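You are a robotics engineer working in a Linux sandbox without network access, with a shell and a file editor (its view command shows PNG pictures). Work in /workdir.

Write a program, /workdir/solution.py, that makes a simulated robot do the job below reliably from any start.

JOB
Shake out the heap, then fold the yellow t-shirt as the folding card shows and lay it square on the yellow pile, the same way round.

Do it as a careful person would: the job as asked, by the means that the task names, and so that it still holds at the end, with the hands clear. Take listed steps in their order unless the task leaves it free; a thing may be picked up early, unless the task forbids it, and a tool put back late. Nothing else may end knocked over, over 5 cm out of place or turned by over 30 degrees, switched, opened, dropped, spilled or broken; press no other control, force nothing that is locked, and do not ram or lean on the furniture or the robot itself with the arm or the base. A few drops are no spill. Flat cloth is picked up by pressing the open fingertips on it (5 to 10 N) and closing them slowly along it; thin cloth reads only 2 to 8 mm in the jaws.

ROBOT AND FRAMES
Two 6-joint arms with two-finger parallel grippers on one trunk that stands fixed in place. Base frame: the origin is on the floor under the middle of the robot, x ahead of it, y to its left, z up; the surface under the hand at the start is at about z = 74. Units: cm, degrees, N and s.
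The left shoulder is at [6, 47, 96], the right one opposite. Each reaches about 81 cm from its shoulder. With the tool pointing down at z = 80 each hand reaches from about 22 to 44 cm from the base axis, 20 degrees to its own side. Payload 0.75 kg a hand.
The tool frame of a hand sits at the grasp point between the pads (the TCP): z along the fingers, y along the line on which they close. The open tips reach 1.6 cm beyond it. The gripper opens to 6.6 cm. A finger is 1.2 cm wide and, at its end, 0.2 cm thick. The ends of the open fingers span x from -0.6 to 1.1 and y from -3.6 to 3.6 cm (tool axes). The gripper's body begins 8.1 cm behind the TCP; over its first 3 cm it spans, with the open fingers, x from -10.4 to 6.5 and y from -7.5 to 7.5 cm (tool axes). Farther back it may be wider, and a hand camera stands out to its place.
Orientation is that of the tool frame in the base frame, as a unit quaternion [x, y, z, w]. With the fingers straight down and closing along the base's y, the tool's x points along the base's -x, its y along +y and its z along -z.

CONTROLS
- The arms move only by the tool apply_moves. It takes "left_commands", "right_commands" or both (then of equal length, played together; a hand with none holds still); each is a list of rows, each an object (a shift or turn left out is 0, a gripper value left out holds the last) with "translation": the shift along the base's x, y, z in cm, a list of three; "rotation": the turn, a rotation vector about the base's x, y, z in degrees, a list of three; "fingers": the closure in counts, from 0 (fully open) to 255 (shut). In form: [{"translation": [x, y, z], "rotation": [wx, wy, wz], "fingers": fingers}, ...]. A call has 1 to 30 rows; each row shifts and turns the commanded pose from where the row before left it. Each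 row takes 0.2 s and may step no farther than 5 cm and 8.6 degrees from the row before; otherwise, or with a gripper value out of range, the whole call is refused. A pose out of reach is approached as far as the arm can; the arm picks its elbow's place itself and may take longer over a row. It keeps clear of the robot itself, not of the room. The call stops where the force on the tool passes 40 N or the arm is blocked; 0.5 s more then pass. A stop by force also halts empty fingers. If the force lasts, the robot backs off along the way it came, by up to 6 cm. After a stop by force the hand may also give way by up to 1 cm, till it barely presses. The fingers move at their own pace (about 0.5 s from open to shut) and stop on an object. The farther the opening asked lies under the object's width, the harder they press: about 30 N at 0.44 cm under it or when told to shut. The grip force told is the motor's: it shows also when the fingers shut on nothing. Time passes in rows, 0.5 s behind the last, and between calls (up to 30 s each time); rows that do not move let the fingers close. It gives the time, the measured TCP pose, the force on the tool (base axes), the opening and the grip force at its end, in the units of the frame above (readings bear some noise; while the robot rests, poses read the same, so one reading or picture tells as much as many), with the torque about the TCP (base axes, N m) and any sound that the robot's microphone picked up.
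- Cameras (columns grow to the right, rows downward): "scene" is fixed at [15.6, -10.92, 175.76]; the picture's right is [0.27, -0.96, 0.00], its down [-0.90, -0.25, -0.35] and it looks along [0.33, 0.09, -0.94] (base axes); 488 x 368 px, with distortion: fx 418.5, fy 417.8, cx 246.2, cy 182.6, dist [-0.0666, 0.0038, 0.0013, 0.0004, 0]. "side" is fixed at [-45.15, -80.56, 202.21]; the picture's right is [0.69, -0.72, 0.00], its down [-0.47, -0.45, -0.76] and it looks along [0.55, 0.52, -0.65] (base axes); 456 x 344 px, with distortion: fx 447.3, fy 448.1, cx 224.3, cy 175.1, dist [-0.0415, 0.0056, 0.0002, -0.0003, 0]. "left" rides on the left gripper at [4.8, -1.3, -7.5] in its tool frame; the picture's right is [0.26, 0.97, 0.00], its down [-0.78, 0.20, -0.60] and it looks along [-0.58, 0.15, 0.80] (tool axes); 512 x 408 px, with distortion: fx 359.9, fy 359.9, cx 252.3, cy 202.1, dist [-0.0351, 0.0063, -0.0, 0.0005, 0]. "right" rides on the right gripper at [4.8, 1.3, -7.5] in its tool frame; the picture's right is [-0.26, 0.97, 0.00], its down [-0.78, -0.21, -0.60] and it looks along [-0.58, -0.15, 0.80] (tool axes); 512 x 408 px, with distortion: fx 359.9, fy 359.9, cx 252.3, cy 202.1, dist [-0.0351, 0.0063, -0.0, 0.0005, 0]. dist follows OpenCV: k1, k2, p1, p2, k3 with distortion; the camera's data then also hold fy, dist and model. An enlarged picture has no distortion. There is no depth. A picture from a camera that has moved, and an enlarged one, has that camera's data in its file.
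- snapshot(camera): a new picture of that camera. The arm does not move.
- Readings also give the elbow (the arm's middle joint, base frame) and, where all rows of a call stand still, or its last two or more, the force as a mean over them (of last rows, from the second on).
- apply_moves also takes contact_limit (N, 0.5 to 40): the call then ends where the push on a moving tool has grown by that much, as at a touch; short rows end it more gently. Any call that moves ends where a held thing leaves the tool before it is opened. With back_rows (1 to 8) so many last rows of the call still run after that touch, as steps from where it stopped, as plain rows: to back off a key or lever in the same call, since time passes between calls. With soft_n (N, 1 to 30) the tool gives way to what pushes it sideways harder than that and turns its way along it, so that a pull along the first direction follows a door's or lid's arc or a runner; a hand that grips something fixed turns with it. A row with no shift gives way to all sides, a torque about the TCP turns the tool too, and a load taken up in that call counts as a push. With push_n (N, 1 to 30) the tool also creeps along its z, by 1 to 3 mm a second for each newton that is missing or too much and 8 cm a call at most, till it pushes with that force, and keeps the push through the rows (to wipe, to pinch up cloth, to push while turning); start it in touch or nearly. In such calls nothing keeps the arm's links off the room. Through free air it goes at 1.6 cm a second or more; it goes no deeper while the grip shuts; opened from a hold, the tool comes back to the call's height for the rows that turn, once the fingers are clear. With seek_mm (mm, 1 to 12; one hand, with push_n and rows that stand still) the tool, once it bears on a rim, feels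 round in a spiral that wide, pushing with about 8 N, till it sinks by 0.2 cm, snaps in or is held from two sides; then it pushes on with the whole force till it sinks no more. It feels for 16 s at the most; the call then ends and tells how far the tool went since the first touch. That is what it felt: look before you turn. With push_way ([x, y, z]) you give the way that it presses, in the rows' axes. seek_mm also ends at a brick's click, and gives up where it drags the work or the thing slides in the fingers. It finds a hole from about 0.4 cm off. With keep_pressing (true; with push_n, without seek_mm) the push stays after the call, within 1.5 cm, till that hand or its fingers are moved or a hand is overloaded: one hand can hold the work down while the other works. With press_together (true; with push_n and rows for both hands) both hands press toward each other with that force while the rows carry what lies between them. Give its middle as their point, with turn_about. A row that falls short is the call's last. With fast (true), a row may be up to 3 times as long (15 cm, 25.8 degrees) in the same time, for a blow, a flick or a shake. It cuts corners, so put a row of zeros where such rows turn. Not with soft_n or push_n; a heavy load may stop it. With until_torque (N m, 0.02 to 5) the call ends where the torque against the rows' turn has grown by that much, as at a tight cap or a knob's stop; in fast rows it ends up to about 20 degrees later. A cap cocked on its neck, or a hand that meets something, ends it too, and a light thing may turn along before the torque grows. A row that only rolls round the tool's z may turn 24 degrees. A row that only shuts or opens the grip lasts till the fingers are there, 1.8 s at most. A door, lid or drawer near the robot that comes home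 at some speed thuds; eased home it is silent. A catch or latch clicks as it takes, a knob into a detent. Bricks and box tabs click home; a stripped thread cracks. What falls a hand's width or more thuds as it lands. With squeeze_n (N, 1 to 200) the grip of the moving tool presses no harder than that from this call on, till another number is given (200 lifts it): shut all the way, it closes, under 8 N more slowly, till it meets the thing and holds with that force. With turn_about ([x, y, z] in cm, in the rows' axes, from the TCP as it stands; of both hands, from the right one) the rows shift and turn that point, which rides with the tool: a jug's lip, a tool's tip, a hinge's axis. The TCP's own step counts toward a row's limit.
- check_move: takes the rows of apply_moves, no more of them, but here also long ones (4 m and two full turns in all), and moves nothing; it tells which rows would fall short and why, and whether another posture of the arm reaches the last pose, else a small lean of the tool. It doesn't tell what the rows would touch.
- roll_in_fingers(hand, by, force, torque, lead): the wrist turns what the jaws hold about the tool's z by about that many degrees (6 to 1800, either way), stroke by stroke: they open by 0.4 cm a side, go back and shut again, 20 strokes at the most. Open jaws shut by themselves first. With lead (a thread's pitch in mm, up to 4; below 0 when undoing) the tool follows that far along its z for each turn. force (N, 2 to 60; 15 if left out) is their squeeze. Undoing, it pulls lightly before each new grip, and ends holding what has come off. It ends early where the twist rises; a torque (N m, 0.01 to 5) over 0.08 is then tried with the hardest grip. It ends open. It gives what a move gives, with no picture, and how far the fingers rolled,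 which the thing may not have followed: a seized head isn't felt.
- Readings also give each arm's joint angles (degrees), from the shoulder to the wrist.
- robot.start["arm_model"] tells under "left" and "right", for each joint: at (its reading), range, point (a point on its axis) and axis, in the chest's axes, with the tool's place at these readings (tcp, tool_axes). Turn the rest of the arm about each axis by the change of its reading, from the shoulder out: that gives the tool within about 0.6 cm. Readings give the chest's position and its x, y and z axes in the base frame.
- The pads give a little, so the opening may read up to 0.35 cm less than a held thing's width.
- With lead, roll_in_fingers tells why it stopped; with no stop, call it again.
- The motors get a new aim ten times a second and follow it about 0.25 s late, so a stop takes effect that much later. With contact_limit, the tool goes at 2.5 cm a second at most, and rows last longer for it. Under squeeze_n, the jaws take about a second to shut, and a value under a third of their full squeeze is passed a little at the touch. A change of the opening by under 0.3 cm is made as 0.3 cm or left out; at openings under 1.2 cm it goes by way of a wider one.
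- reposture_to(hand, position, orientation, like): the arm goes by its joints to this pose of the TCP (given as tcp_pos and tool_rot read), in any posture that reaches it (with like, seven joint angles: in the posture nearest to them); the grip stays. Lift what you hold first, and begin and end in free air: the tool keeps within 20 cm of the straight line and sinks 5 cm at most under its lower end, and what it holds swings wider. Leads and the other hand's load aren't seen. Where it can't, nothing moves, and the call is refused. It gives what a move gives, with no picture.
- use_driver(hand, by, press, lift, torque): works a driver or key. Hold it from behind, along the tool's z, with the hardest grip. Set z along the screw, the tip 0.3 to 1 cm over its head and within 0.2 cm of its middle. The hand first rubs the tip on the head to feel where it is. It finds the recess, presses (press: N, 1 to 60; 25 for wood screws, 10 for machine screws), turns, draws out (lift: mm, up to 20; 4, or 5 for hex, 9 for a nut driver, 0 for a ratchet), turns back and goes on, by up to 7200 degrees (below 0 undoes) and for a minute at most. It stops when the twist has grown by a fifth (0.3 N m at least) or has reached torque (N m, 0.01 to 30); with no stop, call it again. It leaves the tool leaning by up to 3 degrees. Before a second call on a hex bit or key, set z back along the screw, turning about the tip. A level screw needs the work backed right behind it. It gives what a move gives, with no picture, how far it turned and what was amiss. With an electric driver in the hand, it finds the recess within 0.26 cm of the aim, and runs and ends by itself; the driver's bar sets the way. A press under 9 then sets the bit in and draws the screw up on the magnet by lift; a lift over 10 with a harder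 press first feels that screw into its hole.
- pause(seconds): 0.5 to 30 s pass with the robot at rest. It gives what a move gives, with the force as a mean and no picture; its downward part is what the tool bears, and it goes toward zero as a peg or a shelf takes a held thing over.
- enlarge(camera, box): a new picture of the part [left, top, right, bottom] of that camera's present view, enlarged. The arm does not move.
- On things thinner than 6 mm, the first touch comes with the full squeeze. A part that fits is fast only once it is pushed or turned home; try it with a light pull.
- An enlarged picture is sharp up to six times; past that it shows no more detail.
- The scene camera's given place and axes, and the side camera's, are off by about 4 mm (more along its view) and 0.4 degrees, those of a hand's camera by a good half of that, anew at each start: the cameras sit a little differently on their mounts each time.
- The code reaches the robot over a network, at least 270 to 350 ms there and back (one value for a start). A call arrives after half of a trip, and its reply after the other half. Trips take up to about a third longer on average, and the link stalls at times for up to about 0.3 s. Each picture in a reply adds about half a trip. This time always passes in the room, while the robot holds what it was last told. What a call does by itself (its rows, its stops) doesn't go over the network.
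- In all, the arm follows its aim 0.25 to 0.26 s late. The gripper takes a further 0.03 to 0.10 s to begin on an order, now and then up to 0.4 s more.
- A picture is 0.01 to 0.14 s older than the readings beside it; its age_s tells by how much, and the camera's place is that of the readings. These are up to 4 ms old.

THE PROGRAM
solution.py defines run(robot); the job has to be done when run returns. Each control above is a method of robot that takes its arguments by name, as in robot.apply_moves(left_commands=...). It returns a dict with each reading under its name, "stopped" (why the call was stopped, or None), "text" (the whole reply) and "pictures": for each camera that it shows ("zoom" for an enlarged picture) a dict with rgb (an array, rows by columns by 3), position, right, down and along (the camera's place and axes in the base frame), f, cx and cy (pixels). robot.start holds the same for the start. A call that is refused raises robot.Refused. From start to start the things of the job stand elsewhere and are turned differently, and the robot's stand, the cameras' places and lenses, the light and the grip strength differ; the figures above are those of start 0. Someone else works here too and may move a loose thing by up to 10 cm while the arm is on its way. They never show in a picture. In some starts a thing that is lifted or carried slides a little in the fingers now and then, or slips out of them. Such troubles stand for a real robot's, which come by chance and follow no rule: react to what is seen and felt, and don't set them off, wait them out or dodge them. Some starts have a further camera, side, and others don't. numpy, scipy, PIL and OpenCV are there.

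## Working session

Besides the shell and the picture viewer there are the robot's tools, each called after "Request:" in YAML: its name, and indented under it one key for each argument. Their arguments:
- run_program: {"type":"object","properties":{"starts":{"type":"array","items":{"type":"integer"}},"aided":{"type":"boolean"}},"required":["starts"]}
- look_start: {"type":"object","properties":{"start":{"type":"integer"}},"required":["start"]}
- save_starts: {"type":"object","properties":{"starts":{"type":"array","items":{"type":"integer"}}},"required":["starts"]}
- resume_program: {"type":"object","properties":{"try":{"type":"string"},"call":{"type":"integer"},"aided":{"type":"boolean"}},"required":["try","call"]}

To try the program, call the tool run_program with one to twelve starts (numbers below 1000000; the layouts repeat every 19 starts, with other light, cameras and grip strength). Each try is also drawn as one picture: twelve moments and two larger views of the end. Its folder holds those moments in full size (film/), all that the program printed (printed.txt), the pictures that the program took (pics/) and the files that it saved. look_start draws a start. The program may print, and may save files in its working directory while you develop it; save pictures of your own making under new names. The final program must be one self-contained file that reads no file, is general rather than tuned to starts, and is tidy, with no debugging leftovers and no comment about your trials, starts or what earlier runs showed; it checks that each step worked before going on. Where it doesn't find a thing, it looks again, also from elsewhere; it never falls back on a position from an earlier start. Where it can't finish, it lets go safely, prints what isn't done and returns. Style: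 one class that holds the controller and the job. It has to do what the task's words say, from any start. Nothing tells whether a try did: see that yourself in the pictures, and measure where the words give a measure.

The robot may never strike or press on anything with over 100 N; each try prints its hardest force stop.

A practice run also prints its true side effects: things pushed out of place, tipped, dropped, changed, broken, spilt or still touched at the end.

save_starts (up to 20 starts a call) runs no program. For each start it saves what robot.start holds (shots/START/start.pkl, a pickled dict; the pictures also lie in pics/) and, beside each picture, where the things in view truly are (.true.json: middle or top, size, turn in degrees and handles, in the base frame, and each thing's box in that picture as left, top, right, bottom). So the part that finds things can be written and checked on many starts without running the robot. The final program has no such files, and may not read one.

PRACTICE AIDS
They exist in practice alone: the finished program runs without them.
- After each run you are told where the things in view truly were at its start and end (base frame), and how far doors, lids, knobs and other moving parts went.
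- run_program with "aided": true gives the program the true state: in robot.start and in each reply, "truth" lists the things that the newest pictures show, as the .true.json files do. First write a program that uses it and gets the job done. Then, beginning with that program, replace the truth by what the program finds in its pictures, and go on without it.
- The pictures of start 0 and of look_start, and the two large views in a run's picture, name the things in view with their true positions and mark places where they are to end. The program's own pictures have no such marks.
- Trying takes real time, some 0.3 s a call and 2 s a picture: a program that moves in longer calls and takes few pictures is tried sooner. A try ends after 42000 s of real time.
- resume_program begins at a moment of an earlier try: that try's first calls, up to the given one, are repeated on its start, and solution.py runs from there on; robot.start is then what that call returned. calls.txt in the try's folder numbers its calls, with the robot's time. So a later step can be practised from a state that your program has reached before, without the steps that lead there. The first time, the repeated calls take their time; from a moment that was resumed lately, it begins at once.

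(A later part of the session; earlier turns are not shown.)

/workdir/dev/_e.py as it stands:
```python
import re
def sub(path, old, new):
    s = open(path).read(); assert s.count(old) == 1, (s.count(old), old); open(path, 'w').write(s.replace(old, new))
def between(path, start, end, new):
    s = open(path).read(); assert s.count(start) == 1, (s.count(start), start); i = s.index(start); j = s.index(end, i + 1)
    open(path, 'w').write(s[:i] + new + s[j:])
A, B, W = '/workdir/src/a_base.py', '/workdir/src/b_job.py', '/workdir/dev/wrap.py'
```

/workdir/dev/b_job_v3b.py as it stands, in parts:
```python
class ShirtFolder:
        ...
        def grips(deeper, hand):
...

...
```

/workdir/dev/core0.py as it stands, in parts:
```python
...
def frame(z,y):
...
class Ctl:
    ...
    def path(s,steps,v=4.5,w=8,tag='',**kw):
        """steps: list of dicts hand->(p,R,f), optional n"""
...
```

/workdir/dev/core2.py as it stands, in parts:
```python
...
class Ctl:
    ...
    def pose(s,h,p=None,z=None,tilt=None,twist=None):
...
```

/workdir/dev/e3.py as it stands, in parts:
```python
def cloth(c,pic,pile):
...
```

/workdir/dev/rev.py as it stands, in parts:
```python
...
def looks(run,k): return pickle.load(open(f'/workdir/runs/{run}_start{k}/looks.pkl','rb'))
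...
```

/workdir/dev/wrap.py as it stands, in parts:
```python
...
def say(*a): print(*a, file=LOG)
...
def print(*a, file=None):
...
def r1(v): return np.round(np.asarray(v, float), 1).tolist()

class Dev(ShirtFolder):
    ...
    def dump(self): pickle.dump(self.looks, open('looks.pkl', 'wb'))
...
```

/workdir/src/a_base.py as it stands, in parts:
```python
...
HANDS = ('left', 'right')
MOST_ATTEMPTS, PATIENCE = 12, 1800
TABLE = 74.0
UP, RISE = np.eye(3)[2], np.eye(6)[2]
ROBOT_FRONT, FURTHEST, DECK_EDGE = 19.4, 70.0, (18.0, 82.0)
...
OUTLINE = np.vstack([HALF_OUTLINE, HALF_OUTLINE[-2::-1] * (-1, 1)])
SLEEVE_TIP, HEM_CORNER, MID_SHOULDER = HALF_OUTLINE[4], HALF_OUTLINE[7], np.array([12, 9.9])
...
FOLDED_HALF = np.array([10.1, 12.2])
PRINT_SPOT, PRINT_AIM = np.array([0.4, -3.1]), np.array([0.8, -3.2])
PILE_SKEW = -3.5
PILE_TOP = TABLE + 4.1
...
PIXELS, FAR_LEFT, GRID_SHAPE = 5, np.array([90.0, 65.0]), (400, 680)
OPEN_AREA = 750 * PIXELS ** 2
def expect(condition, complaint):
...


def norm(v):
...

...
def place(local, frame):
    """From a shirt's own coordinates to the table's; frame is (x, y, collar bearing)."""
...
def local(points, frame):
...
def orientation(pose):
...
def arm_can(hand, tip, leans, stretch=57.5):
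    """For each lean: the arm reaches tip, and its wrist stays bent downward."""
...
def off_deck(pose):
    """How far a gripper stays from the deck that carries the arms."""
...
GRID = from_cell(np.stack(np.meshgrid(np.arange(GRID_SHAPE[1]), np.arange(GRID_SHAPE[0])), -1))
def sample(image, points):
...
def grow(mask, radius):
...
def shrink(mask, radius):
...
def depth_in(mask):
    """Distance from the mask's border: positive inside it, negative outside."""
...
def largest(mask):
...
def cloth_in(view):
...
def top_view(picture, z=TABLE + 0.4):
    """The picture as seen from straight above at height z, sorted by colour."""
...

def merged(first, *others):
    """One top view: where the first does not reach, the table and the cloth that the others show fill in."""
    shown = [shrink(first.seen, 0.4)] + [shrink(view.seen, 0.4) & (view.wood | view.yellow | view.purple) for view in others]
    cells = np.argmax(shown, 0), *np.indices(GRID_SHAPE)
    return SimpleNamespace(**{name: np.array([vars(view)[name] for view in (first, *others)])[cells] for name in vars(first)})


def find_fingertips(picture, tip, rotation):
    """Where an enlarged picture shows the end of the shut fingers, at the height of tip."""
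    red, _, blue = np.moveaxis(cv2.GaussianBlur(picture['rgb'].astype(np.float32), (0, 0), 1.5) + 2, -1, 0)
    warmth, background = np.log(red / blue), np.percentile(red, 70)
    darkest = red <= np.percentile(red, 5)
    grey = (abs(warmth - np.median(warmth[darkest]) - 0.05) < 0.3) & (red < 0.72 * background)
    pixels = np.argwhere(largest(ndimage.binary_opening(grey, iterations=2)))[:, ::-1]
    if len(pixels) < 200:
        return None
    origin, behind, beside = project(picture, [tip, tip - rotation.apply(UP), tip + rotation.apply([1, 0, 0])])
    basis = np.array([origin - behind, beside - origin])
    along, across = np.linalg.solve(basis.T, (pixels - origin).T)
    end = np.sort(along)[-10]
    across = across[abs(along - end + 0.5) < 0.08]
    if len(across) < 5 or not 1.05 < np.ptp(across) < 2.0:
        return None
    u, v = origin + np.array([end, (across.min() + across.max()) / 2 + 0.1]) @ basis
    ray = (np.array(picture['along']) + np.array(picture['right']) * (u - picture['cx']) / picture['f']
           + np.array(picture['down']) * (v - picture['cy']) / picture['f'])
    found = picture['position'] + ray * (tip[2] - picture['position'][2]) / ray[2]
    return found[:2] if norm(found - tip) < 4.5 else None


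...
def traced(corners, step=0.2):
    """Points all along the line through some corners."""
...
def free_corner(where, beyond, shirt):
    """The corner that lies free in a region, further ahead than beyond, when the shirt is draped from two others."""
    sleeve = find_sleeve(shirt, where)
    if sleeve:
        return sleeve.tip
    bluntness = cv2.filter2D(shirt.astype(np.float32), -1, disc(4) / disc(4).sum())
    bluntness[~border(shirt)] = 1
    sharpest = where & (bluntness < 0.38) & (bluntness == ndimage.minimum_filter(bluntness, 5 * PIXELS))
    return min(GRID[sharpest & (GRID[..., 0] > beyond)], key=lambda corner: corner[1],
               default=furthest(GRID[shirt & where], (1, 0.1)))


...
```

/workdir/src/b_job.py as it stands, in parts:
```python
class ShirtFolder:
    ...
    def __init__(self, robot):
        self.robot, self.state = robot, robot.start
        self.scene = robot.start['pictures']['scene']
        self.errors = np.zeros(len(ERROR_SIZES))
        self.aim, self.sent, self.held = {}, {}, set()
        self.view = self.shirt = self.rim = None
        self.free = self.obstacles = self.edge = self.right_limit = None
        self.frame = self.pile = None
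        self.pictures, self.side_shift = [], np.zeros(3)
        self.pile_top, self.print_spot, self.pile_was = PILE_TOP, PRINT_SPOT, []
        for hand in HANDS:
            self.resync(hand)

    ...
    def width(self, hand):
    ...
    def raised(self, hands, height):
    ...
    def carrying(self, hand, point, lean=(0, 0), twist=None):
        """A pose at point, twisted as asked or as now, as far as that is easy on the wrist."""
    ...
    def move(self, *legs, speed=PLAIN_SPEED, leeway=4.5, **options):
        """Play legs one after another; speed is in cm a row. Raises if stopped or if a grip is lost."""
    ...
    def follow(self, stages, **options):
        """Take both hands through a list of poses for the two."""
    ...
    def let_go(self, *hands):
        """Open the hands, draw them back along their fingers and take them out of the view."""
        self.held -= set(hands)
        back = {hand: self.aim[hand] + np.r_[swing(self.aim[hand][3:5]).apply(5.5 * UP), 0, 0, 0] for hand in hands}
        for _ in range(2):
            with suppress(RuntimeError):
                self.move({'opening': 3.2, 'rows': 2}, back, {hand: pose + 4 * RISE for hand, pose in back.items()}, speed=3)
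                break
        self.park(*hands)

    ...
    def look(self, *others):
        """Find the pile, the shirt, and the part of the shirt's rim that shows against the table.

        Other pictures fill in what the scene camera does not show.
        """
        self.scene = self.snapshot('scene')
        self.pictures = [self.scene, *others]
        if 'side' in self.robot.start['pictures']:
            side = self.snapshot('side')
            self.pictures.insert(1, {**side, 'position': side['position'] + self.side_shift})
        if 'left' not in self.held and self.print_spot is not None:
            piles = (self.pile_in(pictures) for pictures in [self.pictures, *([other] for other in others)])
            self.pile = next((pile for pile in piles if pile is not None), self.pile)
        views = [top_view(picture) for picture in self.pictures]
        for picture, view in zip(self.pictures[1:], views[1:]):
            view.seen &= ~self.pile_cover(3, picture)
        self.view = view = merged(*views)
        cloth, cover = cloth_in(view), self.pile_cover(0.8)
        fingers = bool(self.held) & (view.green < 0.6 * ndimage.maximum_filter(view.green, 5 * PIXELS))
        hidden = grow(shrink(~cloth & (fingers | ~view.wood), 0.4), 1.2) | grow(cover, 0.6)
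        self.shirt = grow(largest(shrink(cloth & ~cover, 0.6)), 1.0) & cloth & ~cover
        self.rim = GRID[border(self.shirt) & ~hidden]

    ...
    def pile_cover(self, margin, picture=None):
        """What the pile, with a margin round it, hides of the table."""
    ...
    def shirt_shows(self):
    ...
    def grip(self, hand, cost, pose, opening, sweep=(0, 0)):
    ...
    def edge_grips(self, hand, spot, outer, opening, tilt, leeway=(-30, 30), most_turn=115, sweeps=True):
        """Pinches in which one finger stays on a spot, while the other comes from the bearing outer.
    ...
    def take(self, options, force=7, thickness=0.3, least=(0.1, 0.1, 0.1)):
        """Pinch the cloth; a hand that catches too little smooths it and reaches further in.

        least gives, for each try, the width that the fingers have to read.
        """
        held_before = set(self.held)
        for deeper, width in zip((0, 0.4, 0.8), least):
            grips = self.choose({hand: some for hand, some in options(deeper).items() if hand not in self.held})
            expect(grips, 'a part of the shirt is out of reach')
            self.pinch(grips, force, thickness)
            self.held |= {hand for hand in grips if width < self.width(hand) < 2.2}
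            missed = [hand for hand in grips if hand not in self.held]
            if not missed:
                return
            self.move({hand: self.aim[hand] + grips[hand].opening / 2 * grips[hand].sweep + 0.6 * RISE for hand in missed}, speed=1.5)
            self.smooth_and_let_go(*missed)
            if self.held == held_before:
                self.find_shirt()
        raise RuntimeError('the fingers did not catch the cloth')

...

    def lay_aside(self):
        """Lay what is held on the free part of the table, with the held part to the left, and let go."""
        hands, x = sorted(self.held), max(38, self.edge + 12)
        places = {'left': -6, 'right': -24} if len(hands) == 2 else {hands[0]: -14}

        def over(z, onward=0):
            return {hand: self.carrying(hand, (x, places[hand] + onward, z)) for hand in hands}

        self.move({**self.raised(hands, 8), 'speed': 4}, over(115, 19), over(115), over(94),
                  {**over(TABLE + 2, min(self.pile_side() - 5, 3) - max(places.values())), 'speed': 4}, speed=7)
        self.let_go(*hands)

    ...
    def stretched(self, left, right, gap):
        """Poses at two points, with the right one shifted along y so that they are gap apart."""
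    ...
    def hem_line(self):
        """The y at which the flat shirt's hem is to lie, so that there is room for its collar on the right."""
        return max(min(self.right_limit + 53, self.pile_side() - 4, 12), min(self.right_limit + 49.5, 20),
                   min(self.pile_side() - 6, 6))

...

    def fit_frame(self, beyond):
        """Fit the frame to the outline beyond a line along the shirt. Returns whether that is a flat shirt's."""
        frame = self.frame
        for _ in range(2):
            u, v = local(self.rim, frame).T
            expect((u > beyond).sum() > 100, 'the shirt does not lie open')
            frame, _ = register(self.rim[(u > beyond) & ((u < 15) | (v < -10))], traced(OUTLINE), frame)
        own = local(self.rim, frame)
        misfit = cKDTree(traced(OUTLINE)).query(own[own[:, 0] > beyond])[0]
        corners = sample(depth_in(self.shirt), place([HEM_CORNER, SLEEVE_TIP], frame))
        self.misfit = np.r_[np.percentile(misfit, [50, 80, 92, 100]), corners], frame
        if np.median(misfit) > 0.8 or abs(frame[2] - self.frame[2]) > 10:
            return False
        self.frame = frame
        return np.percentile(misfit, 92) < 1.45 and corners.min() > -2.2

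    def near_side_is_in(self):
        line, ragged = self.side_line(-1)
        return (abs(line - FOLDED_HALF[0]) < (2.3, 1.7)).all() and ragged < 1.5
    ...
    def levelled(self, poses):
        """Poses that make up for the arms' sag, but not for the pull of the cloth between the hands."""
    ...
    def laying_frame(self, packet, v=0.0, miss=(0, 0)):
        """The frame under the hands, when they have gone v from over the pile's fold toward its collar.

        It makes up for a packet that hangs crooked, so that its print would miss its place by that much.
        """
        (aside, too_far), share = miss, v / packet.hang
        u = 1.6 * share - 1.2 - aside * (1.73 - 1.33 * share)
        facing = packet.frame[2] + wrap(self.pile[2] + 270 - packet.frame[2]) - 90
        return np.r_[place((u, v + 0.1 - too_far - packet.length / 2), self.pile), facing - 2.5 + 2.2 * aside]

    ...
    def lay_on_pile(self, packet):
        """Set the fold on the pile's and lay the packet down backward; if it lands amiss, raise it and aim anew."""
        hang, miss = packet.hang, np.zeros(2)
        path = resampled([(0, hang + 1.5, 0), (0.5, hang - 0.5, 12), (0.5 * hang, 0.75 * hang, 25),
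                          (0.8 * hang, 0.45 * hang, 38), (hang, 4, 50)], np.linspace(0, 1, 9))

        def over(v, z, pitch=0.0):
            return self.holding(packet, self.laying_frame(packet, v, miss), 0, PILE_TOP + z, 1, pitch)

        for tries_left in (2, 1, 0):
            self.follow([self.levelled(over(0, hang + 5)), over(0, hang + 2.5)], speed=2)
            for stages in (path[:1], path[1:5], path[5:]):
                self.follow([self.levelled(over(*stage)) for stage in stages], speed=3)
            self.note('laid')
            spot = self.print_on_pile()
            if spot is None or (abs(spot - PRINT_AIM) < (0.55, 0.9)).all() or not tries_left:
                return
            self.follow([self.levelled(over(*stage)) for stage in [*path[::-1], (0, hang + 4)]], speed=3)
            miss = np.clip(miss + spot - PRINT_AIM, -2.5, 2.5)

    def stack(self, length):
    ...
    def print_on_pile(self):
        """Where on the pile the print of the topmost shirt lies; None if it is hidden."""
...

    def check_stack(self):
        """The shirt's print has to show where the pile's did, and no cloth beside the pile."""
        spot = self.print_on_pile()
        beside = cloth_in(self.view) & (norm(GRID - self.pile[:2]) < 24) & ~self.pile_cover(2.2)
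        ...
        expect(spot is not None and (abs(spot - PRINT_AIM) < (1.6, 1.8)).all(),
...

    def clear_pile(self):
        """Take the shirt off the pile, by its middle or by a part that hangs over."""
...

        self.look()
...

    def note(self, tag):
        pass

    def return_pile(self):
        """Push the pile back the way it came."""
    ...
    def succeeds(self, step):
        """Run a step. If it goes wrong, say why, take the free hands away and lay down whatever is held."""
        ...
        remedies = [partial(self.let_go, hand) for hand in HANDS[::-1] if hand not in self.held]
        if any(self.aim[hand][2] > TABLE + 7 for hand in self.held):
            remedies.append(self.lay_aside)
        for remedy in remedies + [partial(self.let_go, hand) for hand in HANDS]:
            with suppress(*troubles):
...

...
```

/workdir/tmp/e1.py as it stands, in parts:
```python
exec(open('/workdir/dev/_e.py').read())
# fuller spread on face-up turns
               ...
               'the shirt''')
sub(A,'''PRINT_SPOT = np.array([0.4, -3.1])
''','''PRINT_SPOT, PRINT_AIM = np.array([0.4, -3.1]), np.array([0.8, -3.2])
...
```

View /workdir/tmp/a.png

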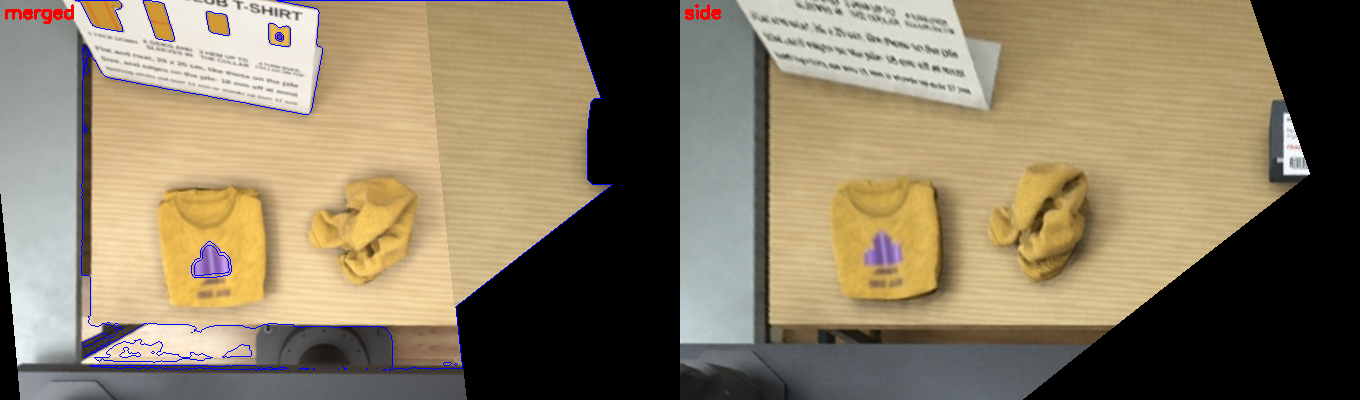

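```bash
cd /workdir && python - <<'EOF'
exec(open('/workdir/dev/_e.py').read())
between(A,'def merged(first, *others):','def find_fingertips(','''def merged(first, *others):
    """One top view: the others fill in where the first does not reach, and where it takes glare for cloth."""
    shown = [shrink(first.seen, 0.4)]
    for view in others:
        shown[0] &= ~(first.doubtful & shrink(view.wood & view.seen, 0.6))
        shown.append(shrink(view.seen, 0.4) & (view.wood | view.yellow | view.purple))
    cells = np.argmax(shown, 0), *np.indices(GRID_SHAPE)
    layers = {name: np.array([vars(view)[name] for view in (first, *others)]) for name in vars(first)}
    return SimpleNamespace(**{name: layer[cells] for name, layer in layers.items()})


''')
sub(A,'(bluntness < 0.38)','(bluntness < 0.355)')
sub(A,'PRINT_SPOT, PRINT_AIM = np.array([0.4, -3.1]), np.array([0.8, -3.2])','PRINT_SPOT = np.array([0.4, -3.1])')
sub(A,'MOST_ATTEMPTS, PATIENCE = 12, 1800','MOST_ATTEMPTS, PATIENCE = 12, 2100')
sub(B,"""        self.frame = self.pile = None
""","""        self.frame = self.pile = None
        self.bare = np.zeros(GRID_SHAPE, bool)
""")
sub(B,"""        self.view = view = merged(*views)
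""","""        self.view = view = merged(*views)
        view.wood |= view.doubtful & self.bare
        view.yellow &= ~view.wood
""")
sub(B,"""        least gives, for each try, the width that the fingers have to read.
""","""        least gives, for each try, the width that the fingers have to read. Where they
        shut on nothing, glare no longer counts as cloth.
""")
sub(B,"""            self.move({hand: self.aim[hand] + grips[hand].opening / 2 * grips[hand].sweep + 0.6 * RISE for hand in missed}, speed=1.5)
""","""            for hand in missed:
                self.bare |= (self.width(hand) < 0.05) & (norm(GRID - grips[hand].pose[:2]) < 8)
            back = {hand: grips[hand].opening / 2 * grips[hand].sweep + 0.6 * RISE for hand in missed}
            self.move({hand: self.aim[hand] + back[hand] for hand in missed}, speed=1.5)
""")
sub(B,"def lay_aside(self):","def lay_aside(self, height=115):")
sub(B,"over(115, 19), over(115)","over(height, 19), over(115)")
sub(B,"""        if any(self.aim[hand][2] > TABLE + 7 for hand in self.held):
            remedies.append(self.lay_aside)
""","""        if any(self.aim[hand][2] > TABLE + 7 or self.shirt.sum() < OPEN_AREA for hand in self.held):
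            remedies.append(partial(self.lay_aside, 132))
""")
sub(B,"self.right_limit + 49.5, 20)","self.right_limit + 49.5, 19)")
sub(B,"""        self.misfit = np.r_[np.percentile(misfit, [50, 80, 92, 100]), corners], frame
""","")
sub(B,"corners.min() > -2.2","(corners > (-3.0, -2.2)).all()")
for tag,ind in (('down',8),('hang',8),('laid',12),('stack',8)): sub(B,' '*ind+f"self.note('{tag}')\n","")
sub(B,"""    def note(self, tag):
        pass

""","")
sub(B,"""        It makes up for a packet that hangs crooked, so that its print would miss its place by that much.
""","""        It makes up for a packet that hangs crooked, so that it would miss its place by that much.
""")
sub(B,"""            spot = self.print_on_pile()
            if spot is None or (abs(spot - PRINT_AIM) < (0.55, 0.9)).all() or not tries_left:
                return
            self.follow([self.levelled(over(*stage)) for stage in [*path[::-1], (0, hang + 4)]], speed=3)
            miss = np.clip(miss + spot - PRINT_AIM, -2.5, 2.5)
""","""            offset = self.offset_on_pile(self.print_on_pile())
            if (abs(offset) < (0.7, 0.9)).all() or not tries_left:
                return
            self.follow([self.levelled(over(*stage)) for stage in [*path[::-1], (0, hang + 4)]], speed=3)
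            miss = np.clip(miss + (0.85, 0.9) * offset, -2.5, 2.5)
""")
between(B,"    def check_stack(self):","    def clear_pile(self):",'''    def offset_on_pile(self, spot):
        """How far the topmost shirt lies aside and toward the collar, going by the pile's outline and by the print."""
        offset = np.zeros(2) if spot is None else spot - PRINT_SPOT
        view = merged(*(top_view(picture, PILE_TOP + 0.7) for picture in self.pictures))
        stack = largest(shrink(view.yellow | view.purple, 0.4) & (norm(GRID - self.pile[:2]) < 22))
        u, v = local(GRID[stack], self.pile).T
        left, right = ((side * u[abs(v + 8) < 2]).max(initial=0) + 0.4 for side in (1, -1))
        if min(left, right) > 8.4 and left + right < 24.3:
            offset[0] = (left - right) / 2
        return offset

    def check_stack(self):
        """The shirt's print has to show where the pile's did, and no cloth beside the pile."""
        spot = self.print_on_pile()
        beside = cloth_in(self.view) & (norm(GRID - self.pile[:2]) < 24) & ~self.pile_cover(2.2)
        square = not shrink(beside & ~self.view.doubtful, 0.4).any() and abs(self.offset_on_pile(spot)[0]) < 1.4
        expect(square and not self.shirt_shows(), 'the shirt does not lie square on the pile')
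        expect(spot is not None and (abs(spot - PRINT_SPOT) < (2.0, 1.7)).all(),
               'the shirt does not lie smooth and face up on the pile')
        self.print_spot = spot

''')
# dev wrapper
between(W,"    def fit_frame(self, beyond):","    def check_stack(self):",'''    def fit_frame(self, beyond):
        ok = super().fit_frame(beyond)
        if beyond > 0: return ok
        own = local(self.rim, self.frame); misfit = cKDTree(traced(OUTLINE)).query(own[own[:, 0] > beyond])[0]
        self.flips += 1; self.looks[-1]['frame'] = self.frame.copy(); self.dump()
        say('  ready', ok, 'flip', self.flips, 'area', int(self.shirt.sum() / 25), 'purple', r1((self.view.purple & shrink(self.shirt, 2)).sum() / 25), 'misfit', r1(np.r_[np.percentile(misfit, [50, 80, 92, 100]), sample(depth_in(self.shirt), place([HEM_CORNER, SLEEVE_TIP], self.frame))]), r1(self.frame), 'truth', r1(local(self.T['own_corners'], self.frame)) if self.T else '')
        return ok
    def swing_round(self, packet):
        try: super().swing_round(packet)
        finally:
            if self.held: self.note('hang')
    def offset_on_pile(self, spot):
        if self.held: self.note('laid')
        o = super().offset_on_pile(spot); say('  offset', r1(o)); return o
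    def stroke(self, start, end):
        if start[0] == 0: self.note('stack')
        super().stroke(start, end)
''')
EOF
cat src/a_base.py src/b_job.py | awk 'length>120{print NR": "$0}'
```

```text
168:     parts = pose[:3] + orientation(pose).apply([(-8, 0, -11.5), (5, 0, -9.5), (0, 5, -11.2), (0, -5, -11.2), (0, 0, -18)])
292:     cloth = ndimage.binary_fill_holes(shrink(grow(view.yellow, 0.4), 0.4) | grow(view.purple, 0.6) & grow(view.yellow, 6))
476:     return np.vstack([np.linspace(a, b, int(norm(b - a) / step) + 1, endpoint=False) for a, b in zip(corners, corners[1:])])
486:     """A sleeve that lies flat, with its tip in a region: that tip, its side of the shirt and the collar's bearing; or None."""
711:                 self.move({'opening': 3.2, 'rows': 2}, back, {hand: pose + 4 * RISE for hand, pose in back.items()}, speed=3)
835:         backdrop = shrink(ndimage.binary_fill_holes(self.free) & top_view(self.scene).seen & (GRID[..., 0] > self.edge), 3)
871:         return SimpleNamespace(cost=cost, pose=pose, bulk=bulk(hand, pose), opening=opening, sweep=np.r_[sweep, 0, 0, 0, 0])
937:             return {'opening': {hand: max(grip.opening * (1 - share), 1.3) * (share < 1) for hand, grip in grips.items()},
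1002:         """Go from corner to corner until the left hand holds a corner of the hem, and the right one the sleeve above it."""
1060:         self.move({**self.raised(['right'], 8), 'speed': 4}, {'right': self.carrying('right', (41, -15, TABLE + length + 3))},
1116:             left, right = np.hstack([ends - way * (hanging + 6 * min(rest / 22, 1) - back), TABLE + 1.7 + hanging + lift])
1182:         """Points of the rim beside the far corner of the hem and on the far shoulder; None if the shirt does not lie open.
1197:         return SimpleNamespace(spots=spots, shoulder=seam[flat]) if fits and 33 < norm(spots[0] - spots[1]) < 50 else None
1224:             return self.stretched(*np.column_stack([np.maximum(x, ROBOT_FRONT + 4), (y, y), TABLE + 1.7 + heights + over]), gap)
1232:         inward = np.clip(held[:, 0] - (18.4, 19.2) - local([self.aim[hand] for hand in HANDS], self.frame)[:, 0], -2.5, 14)
1263:                         if abs(wrap(grip.pose[5] - self.frame[2], 180)) < 36] for hand, point in zip(HANDS, (corner, tip))}
1265:             grips['left'] = list(self.edge_grips('left', place(spot, self.frame), self.frame[2] + 90, 3.9, 4)) or grips['left']
1296:             grips[hand] = grips[hand] or list(self.edge_grips(hand, spot, self.frame[2] + 180, 5 + deeper, 7, (-20, 60)))
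1300:         """Draw the strip to where both hands reach its collar, and fold the hem up to that. Returns the packet's length."""
1312:         path = resampled([(20, min(height, 19), 0.4), (14, 17, 0.5), (8, 13, 0.7), (3, 8, 0.9), (0, 4, 1)], np.linspace(0, 1, 9))
1363:                         and all(arm_can(hand, pose[:3], pose[None, 3:5], 58.0)[0] and off_deck(pose) > 0.3 for pose in poses)
1379:             ways = [way for way in self.pile[2] + np.arange(0, 360, 90) if self.pile[1] - 16 * heading(way)[1] > keep_left_of]
1518:         first, last = (np.r_[point, PILE_TOP + 3.1, 0, 0, self.pile[2] - 180] for point in place([start, end], self.pile))
1528:         expect(purple.sum() > 7 * PIXELS ** 2 or view.yellow[distance < 4].mean() < 0.7, 'the folded shirt has come open')
1529:         return local(GRID[purple].mean(0), self.pile) if purple.sum() > (14 if self.held else 19) * PIXELS ** 2 else None
1613:         stacked = ready and any(self.succeeds(self.attempt) for _ in range(MOST_ATTEMPTS) if self.state['time_s'] < PATIENCE)
```

```bash
cd /workdir && python - <<'EOF'
exec(open('/workdir/dev/_e.py').read())
sub(A,"""    parts = pose[:3] + orientation(pose).apply([(-8, 0, -11.5), (5, 0, -9.5), (0, 5, -11.2), (0, -5, -11.2), (0, 0, -18)])
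""","""    own = (-8, 0, -11.5), (5, 0, -9.5), (0, 5, -11.2), (0, -5, -11.2), (0, 0, -18)
    parts = pose[:3] + orientation(pose).apply(own)
""")
sub(A,"""    cloth = ndimage.binary_fill_holes(shrink(grow(view.yellow, 0.4), 0.4) | grow(view.purple, 0.6) & grow(view.yellow, 6))
""","""    printed = grow(view.purple, 0.6) & grow(view.yellow, 6)
    cloth = ndimage.binary_fill_holes(shrink(grow(view.yellow, 0.4), 0.4) | printed)
""")
sub(A,"""endpoint=False) for a, b in zip(corners, corners[1:])])""","""endpoint=False)
                      for a, b in zip(corners, corners[1:])])""")
sub(A,'''"""A sleeve that lies flat, with its tip in a region: that tip, its side of the shirt and the collar's bearing; or None."""''',
'''"""A flat sleeve with its tip in a region: that tip, its side of the shirt and the collar's bearing; or None."""''')
sub(B,"""        for _ in range(2):
            with suppress(RuntimeError):
                self.move({'opening': 3.2, 'rows': 2}, back, {hand: pose + 4 * RISE for hand, pose in back.items()}, speed=3)
""","""        up = {hand: pose + 4 * RISE for hand, pose in back.items()}
        for _ in range(2):
            with suppress(RuntimeError):
                self.move({'opening': 3.2, 'rows': 2}, back, up, speed=3)
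""")
sub(B,"""        backdrop = shrink(ndimage.binary_fill_holes(self.free) & top_view(self.scene).seen & (GRID[..., 0] > self.edge), 3)
""","""        table = ndimage.binary_fill_holes(self.free) & (GRID[..., 0] > self.edge)
        backdrop = shrink(table & top_view(self.scene).seen, 3)
""")
sub(B,"""opening=opening, sweep=np.r_[sweep, 0, 0, 0, 0])""","""opening=opening,
                               sweep=np.r_[sweep, 0, 0, 0, 0])""")
sub(B,"""            return {'opening': {hand: max(grip.opening * (1 - share), 1.3) * (share < 1) for hand, grip in grips.items()},
""","""            openings = {hand: max(grip.opening * (1 - share), 1.3) * (share < 1) for hand, grip in grips.items()}
            return {'opening': openings,
""")
sub(B,"until the left hand holds a corner of the hem, and the right one the sleeve above it.","until the left hand holds one of the hem, and the right hand the sleeve above it.")
sub(B,"""        self.move({**self.raised(['right'], 8), 'speed': 4}, {'right': self.carrying('right', (41, -15, TABLE + length + 3))},
                  speed=10)
""","""        self.move({**self.raised(['right'], 8), 'speed': 4},
                  {'right': self.carrying('right', (41, -15, TABLE + length + 3))}, speed=10)
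""")
sub(B,"""            left, right = np.hstack([ends - way * (hanging + 6 * min(rest / 22, 1) - back), TABLE + 1.7 + hanging + lift])
""","""            ahead = hanging + 6 * min(rest / 22, 1) - back
            left, right = np.hstack([ends - way * ahead, TABLE + 1.7 + hanging + lift])
""")
sub(B,"Points of the rim beside the far corner of the hem and on the far shoulder; None if the shirt does not lie open.","Points of the rim by the hem's far corner and on the far shoulder; None if the shirt does not lie open.")
sub(B,"""        return SimpleNamespace(spots=spots, shoulder=seam[flat]) if fits and 33 < norm(spots[0] - spots[1]) < 50 else None
""","""        if fits and 33 < norm(spots[0] - spots[1]) < 50:
            return SimpleNamespace(spots=spots, shoulder=seam[flat])
        return None
""")
sub(B,"""            return self.stretched(*np.column_stack([np.maximum(x, ROBOT_FRONT + 4), (y, y), TABLE + 1.7 + heights + over]), gap)
""","""            left, right = np.column_stack([np.maximum(x, ROBOT_FRONT + 4), (y, y), TABLE + 1.7 + heights + over])
            return self.stretched(left, right, gap)
""")
sub(B,"""        inward = np.clip(held[:, 0] - (18.4, 19.2) - local([self.aim[hand] for hand in HANDS], self.frame)[:, 0], -2.5, 14)
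""","""        now = local([self.aim[hand] for hand in HANDS], self.frame)[:, 0]
        inward = np.clip(held[:, 0] - (18.4, 19.2) - now, -2.5, 14)
""")
sub(B,"""< 36] for hand, point in zip(HANDS, (corner, tip))}""","""< 36]
                 for hand, point in zip(HANDS, (corner, tip))}""")
sub(B,"""            grips['left'] = list(self.edge_grips('left', place(spot, self.frame), self.frame[2] + 90, 3.9, 4)) or grips['left']
""","""            sweeps = self.edge_grips('left', place(spot, self.frame), self.frame[2] + 90, 3.9, 4)
            grips['left'] = list(sweeps) or grips['left']
""")
sub(B,"""            grips[hand] = grips[hand] or list(self.edge_grips(hand, spot, self.frame[2] + 180, 5 + deeper, 7, (-20, 60)))
""","""            sweeps = self.edge_grips(hand, spot, self.frame[2] + 180, 5 + deeper, 7, (-20, 60))
            grips[hand] = grips[hand] or list(sweeps)
""")
sub(B,"Draw the strip to where both hands reach its collar, and fold the hem up to that. Returns the packet's length.","Draw the strip to where both hands reach its collar, and fold the hem up to that. Returns the new length.")
sub(B,"""(0, 4, 1)], np.linspace(0, 1, 9))""","""(0, 4, 1)],
                         np.linspace(0, 1, 9))""")
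sub(B,"""                        and all(arm_can(hand, pose[:3], pose[None, 3:5], 58.0)[0] and off_deck(pose) > 0.3 for pose in poses)
""","""                        and all(arm_can(hand, pose[:3], pose[None, 3:5], 58.0)[0] and off_deck(pose) > 0.3
                                for pose in poses)
""")
sub(B,"""np.arange(0, 360, 90) if self.pile[1]""","""np.arange(0, 360, 90)
                    if self.pile[1]""")
sub(B,"""self.pile[2] - 180] for point in""","""self.pile[2] - 180]
                       for point in""")
sub(B,"""        expect(purple.sum() > 7 * PIXELS ** 2 or view.yellow[distance < 4].mean() < 0.7, 'the folded shirt has come open')
        return local(GRID[purple].mean(0), self.pile) if purple.sum() > (14 if self.held else 19) * PIXELS ** 2 else None
""","""        area = purple.sum() / PIXELS ** 2
        expect(area > 7 or view.yellow[distance < 4].mean() < 0.7, 'the folded shirt has come open')
        return local(GRID[purple].mean(0), self.pile) if area > (14 if self.held else 19) else None
""")
sub(B,"""        stacked = ready and any(self.succeeds(self.attempt) for _ in range(MOST_ATTEMPTS) if self.state['time_s'] < PATIENCE)
""","""        stacked = ready and any(self.succeeds(self.attempt) for _ in range(MOST_ATTEMPTS)
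                                if self.state['time_s'] < PATIENCE)
""")
sub(A,"MOST_ATTEMPTS, PATIENCE = 12, 2100\n","MOST_ATTEMPTS, PATIENCE = 12, 2100  # No new attempt begins after so many seconds.\n")
EOF
cat src/a_base.py src/b_job.py | awk 'length>120{print NR": "$0}'; cat dev/v5.py dev/build.sh; sed -n 1,80p dev/mock2.py; dev/build.sh v5; (python dev/mock2.py 0 >/dev/null 2>tmp/m0.err & python dev/mock2.py 7 > /dev/null 2>tmp/m7.err; wait); for k in 0 7; do tail -3 tmp/m$k.err; grep -E '^(!!|##)|offset|errors|Trace' tmp/mock/start$k/log.txt | cut -c1-160 | head -14; done
```

```text
WALL = 7800
SOFT = ()
def variant(start): return {}
def main(d):
    if not d.succeeds(d.survey): return
    for attempt in range(MOST_ATTEMPTS):
        say('## attempt', attempt)
        if d.succeeds(d.attempt):
            d.succeeds(d.return_pile); say('## DONE', 'wall', round(time.time() - d.t0), 'pile off', r1(pile_distance(d.pile_was[0], d.pile)) if d.pile_was else 0)
            pile_closeup('end')(d)
            return
#!/bin/bash
cd /workdir && cat src/a_base.py src/b_job.py dev/wrap.py dev/$1.py > solution.py && python -m py_compile solution.py && echo built $1
"""Dry run with drawn cloth: catches plain errors in the motion code."""
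import sys,os,pickle,numpy as np,cv2
sys.path.insert(0,'/workdir/dev'); from mock import Mock; from geo import load_pic
k=int(sys.argv[1]); d=f'/workdir/tmp/mock/start{k}'; os.makedirs(d,exist_ok=True); os.chdir(d)
sys.path.insert(0,'/workdir'); import solution as S
class M(Mock):
    def __init__(s,k):
        super().__init__(k); import glob; p=[p for p in sorted(glob.glob('/workdir/runs/04[123]_start*')) if int(p.split('start')[-1])%19==k%19][-1]; s.base=dict(pickle.load(open(p+'/looks.pkl','rb'))[0]['pic'],rgb=cv2.imread(p+'/v01_survey.png')[:,:,::-1].copy()); s.r['text']=''; s.r['stopped']=None
    def snapshot(s,camera): return {'pictures':{camera:s.base if camera=='scene' else s.start['pictures'][camera]},'stopped':None,'text':''}
m=M(k)
def fill(poly):
    im=np.zeros(S.GRID_SHAPE,np.uint8); cv2.fillPoly(im,[S.to_cell(poly).round().astype(np.int32)],1); return im>0
look0=S.ShirtFolder.look; st={'far':0,'hem':0}
def look(f,*o):
    keep=f.pile; look0(f,*o); ph=f.phase; poly=None
    if keep is not None: f.pile=keep
    if ph=='hang_and_trail':
        r=f.where('right')[:2]; poly=r+np.array([(5,0),(8,30),(0,48),(-8,30),(-5,0)])
    elif ph=='hang_and_drape':
        l=f.where('left')[:2]; poly=l+(S.OUTLINE-(19,-28))@S.axes(312)
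    elif ph in('spread_out','shake_out'): poly=S.place(S.OUTLINE,f.frame)
    elif ph=='turn_over': poly=S.place(np.maximum(S.OUTLINE,(-10.1,-99)),f.frame); f.view.purple[:]=False
    elif ph=='fold_far_side': poly=S.place(np.clip(S.OUTLINE,(-10.1,-99),(10.1,99)),f.frame)
    elif ph=='fold_hem':
        if f.held and f.aim['left'][2]>84: poly=S.place(np.clip(S.OUTLINE,(-10.1,-20),(10.1,99))-(0,-13-S.place((0,10.5),f.frame)[1]),f.frame)
        else: poly=S.place(np.clip(S.OUTLINE,(-10.1,-12),(10.1,99)),f.frame)
    elif ph in("clear_pile","make_room",'fetch_pile','return_pile','stack','smooth'): f.shirt,f.rim=st['shirt']
    if poly is not None: f.shirt=fill(poly); f.rim=S.GRID[S.border(f.shirt)]; st['shirt']=f.shirt,f.rim
S.ShirtFolder.look=look
S.ShirtFolder.width=lambda f,h: max(f.state[h+'_gripper_width'],.6)
S.SOFT=('does not lie square','smooth and face'); S.MOST_ATTEMPTS=2; S.run(m)
built v5
  errors [0.0, 0.0, 0.0, 0.0, 0.0, 0.0, 0.0, 0.0, 0.0, 0.0] [0.0, 0.0, 0.0] [0.0, 0.0, 0.0] edge 24.5 right -48.599999999999994
## attempt 0
  offset [2.6, -0.6]
  offset [2.6, -0.6]
  offset [2.6, -0.6]
!! EXPECT the shirt does not lie square on the pile
!! EXPECT the shirt does not lie smooth and face up on the pile
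## DONE wall 44 pile off 0.0
  errors [0.0, 0.0, 0.0, 0.0, 0.0, 0.0, 0.0, 0.0, 0.0, 0.0] [0.0, 0.0, 0.0] [0.0, 0.0, 0.0] edge 29.75 right -33.2
## attempt 0
  offset [0.0, 0.0]
!! EXPECT the shirt does not lie square on the pile
!! EXPECT the shirt does not lie smooth and face up on the pile
## DONE wall 46 pile off 0.9
```

```bash
cd /workdir; ls; ls dev | head -80; wc src/*.py
```

```text
__pycache__
dev
pics
runs
shots
solution.py
src
start0
tmp
_e.py
a_base_v2.py
a_base_v3a.py
a_base_v3b.py
a_base_v3c.py
a_base_v3d.py
a_base_v3e.py
a_base_v3f.py
a_base_v4a.py
a_base_v5.py
a_base_v6.py
a_base_v7.py
b.sh
b_job_v2.py
b_job_v2b.py
b_job_v3a.py
b_job_v3b.py
b_job_v3c.py
b_job_v3d.py
b_job_v3e.py
b_job_v3f.py
b_job_v4a.py
b_job_v5.py
b_job_v6.py
b_job_v7.py
build.sh
cm.py
core0.py
core1.py
core2.py
e1.py
e10s.py
e2.py
e2s.py
e3.py
e3s.py
e4.py
e4s.py
e5.py
e5s.py
e6.py
e6s.py
e7.py
e7s.py
e8.py
e8s.py
e9s.py
geo.py
mock.py
mock2.py
mock3.py
mont.py
off.py
pinches.py
rev.py
see0.py
show.py
stereo.py
sv.py
v1.py
v2.py
v3.py
v4.py
v5.py
wrap.py
wrap_v2.py
wrap_v3c.py
wrap_v3f.py
wrap_v4a.py
wrap_v5.py
wrap_v6.py
wrap_v7.py
x.py
  568  3394 26036 src/a_base.py
 1075  7111 60030 src/b_job.py
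 1643 10505 86066 total
```

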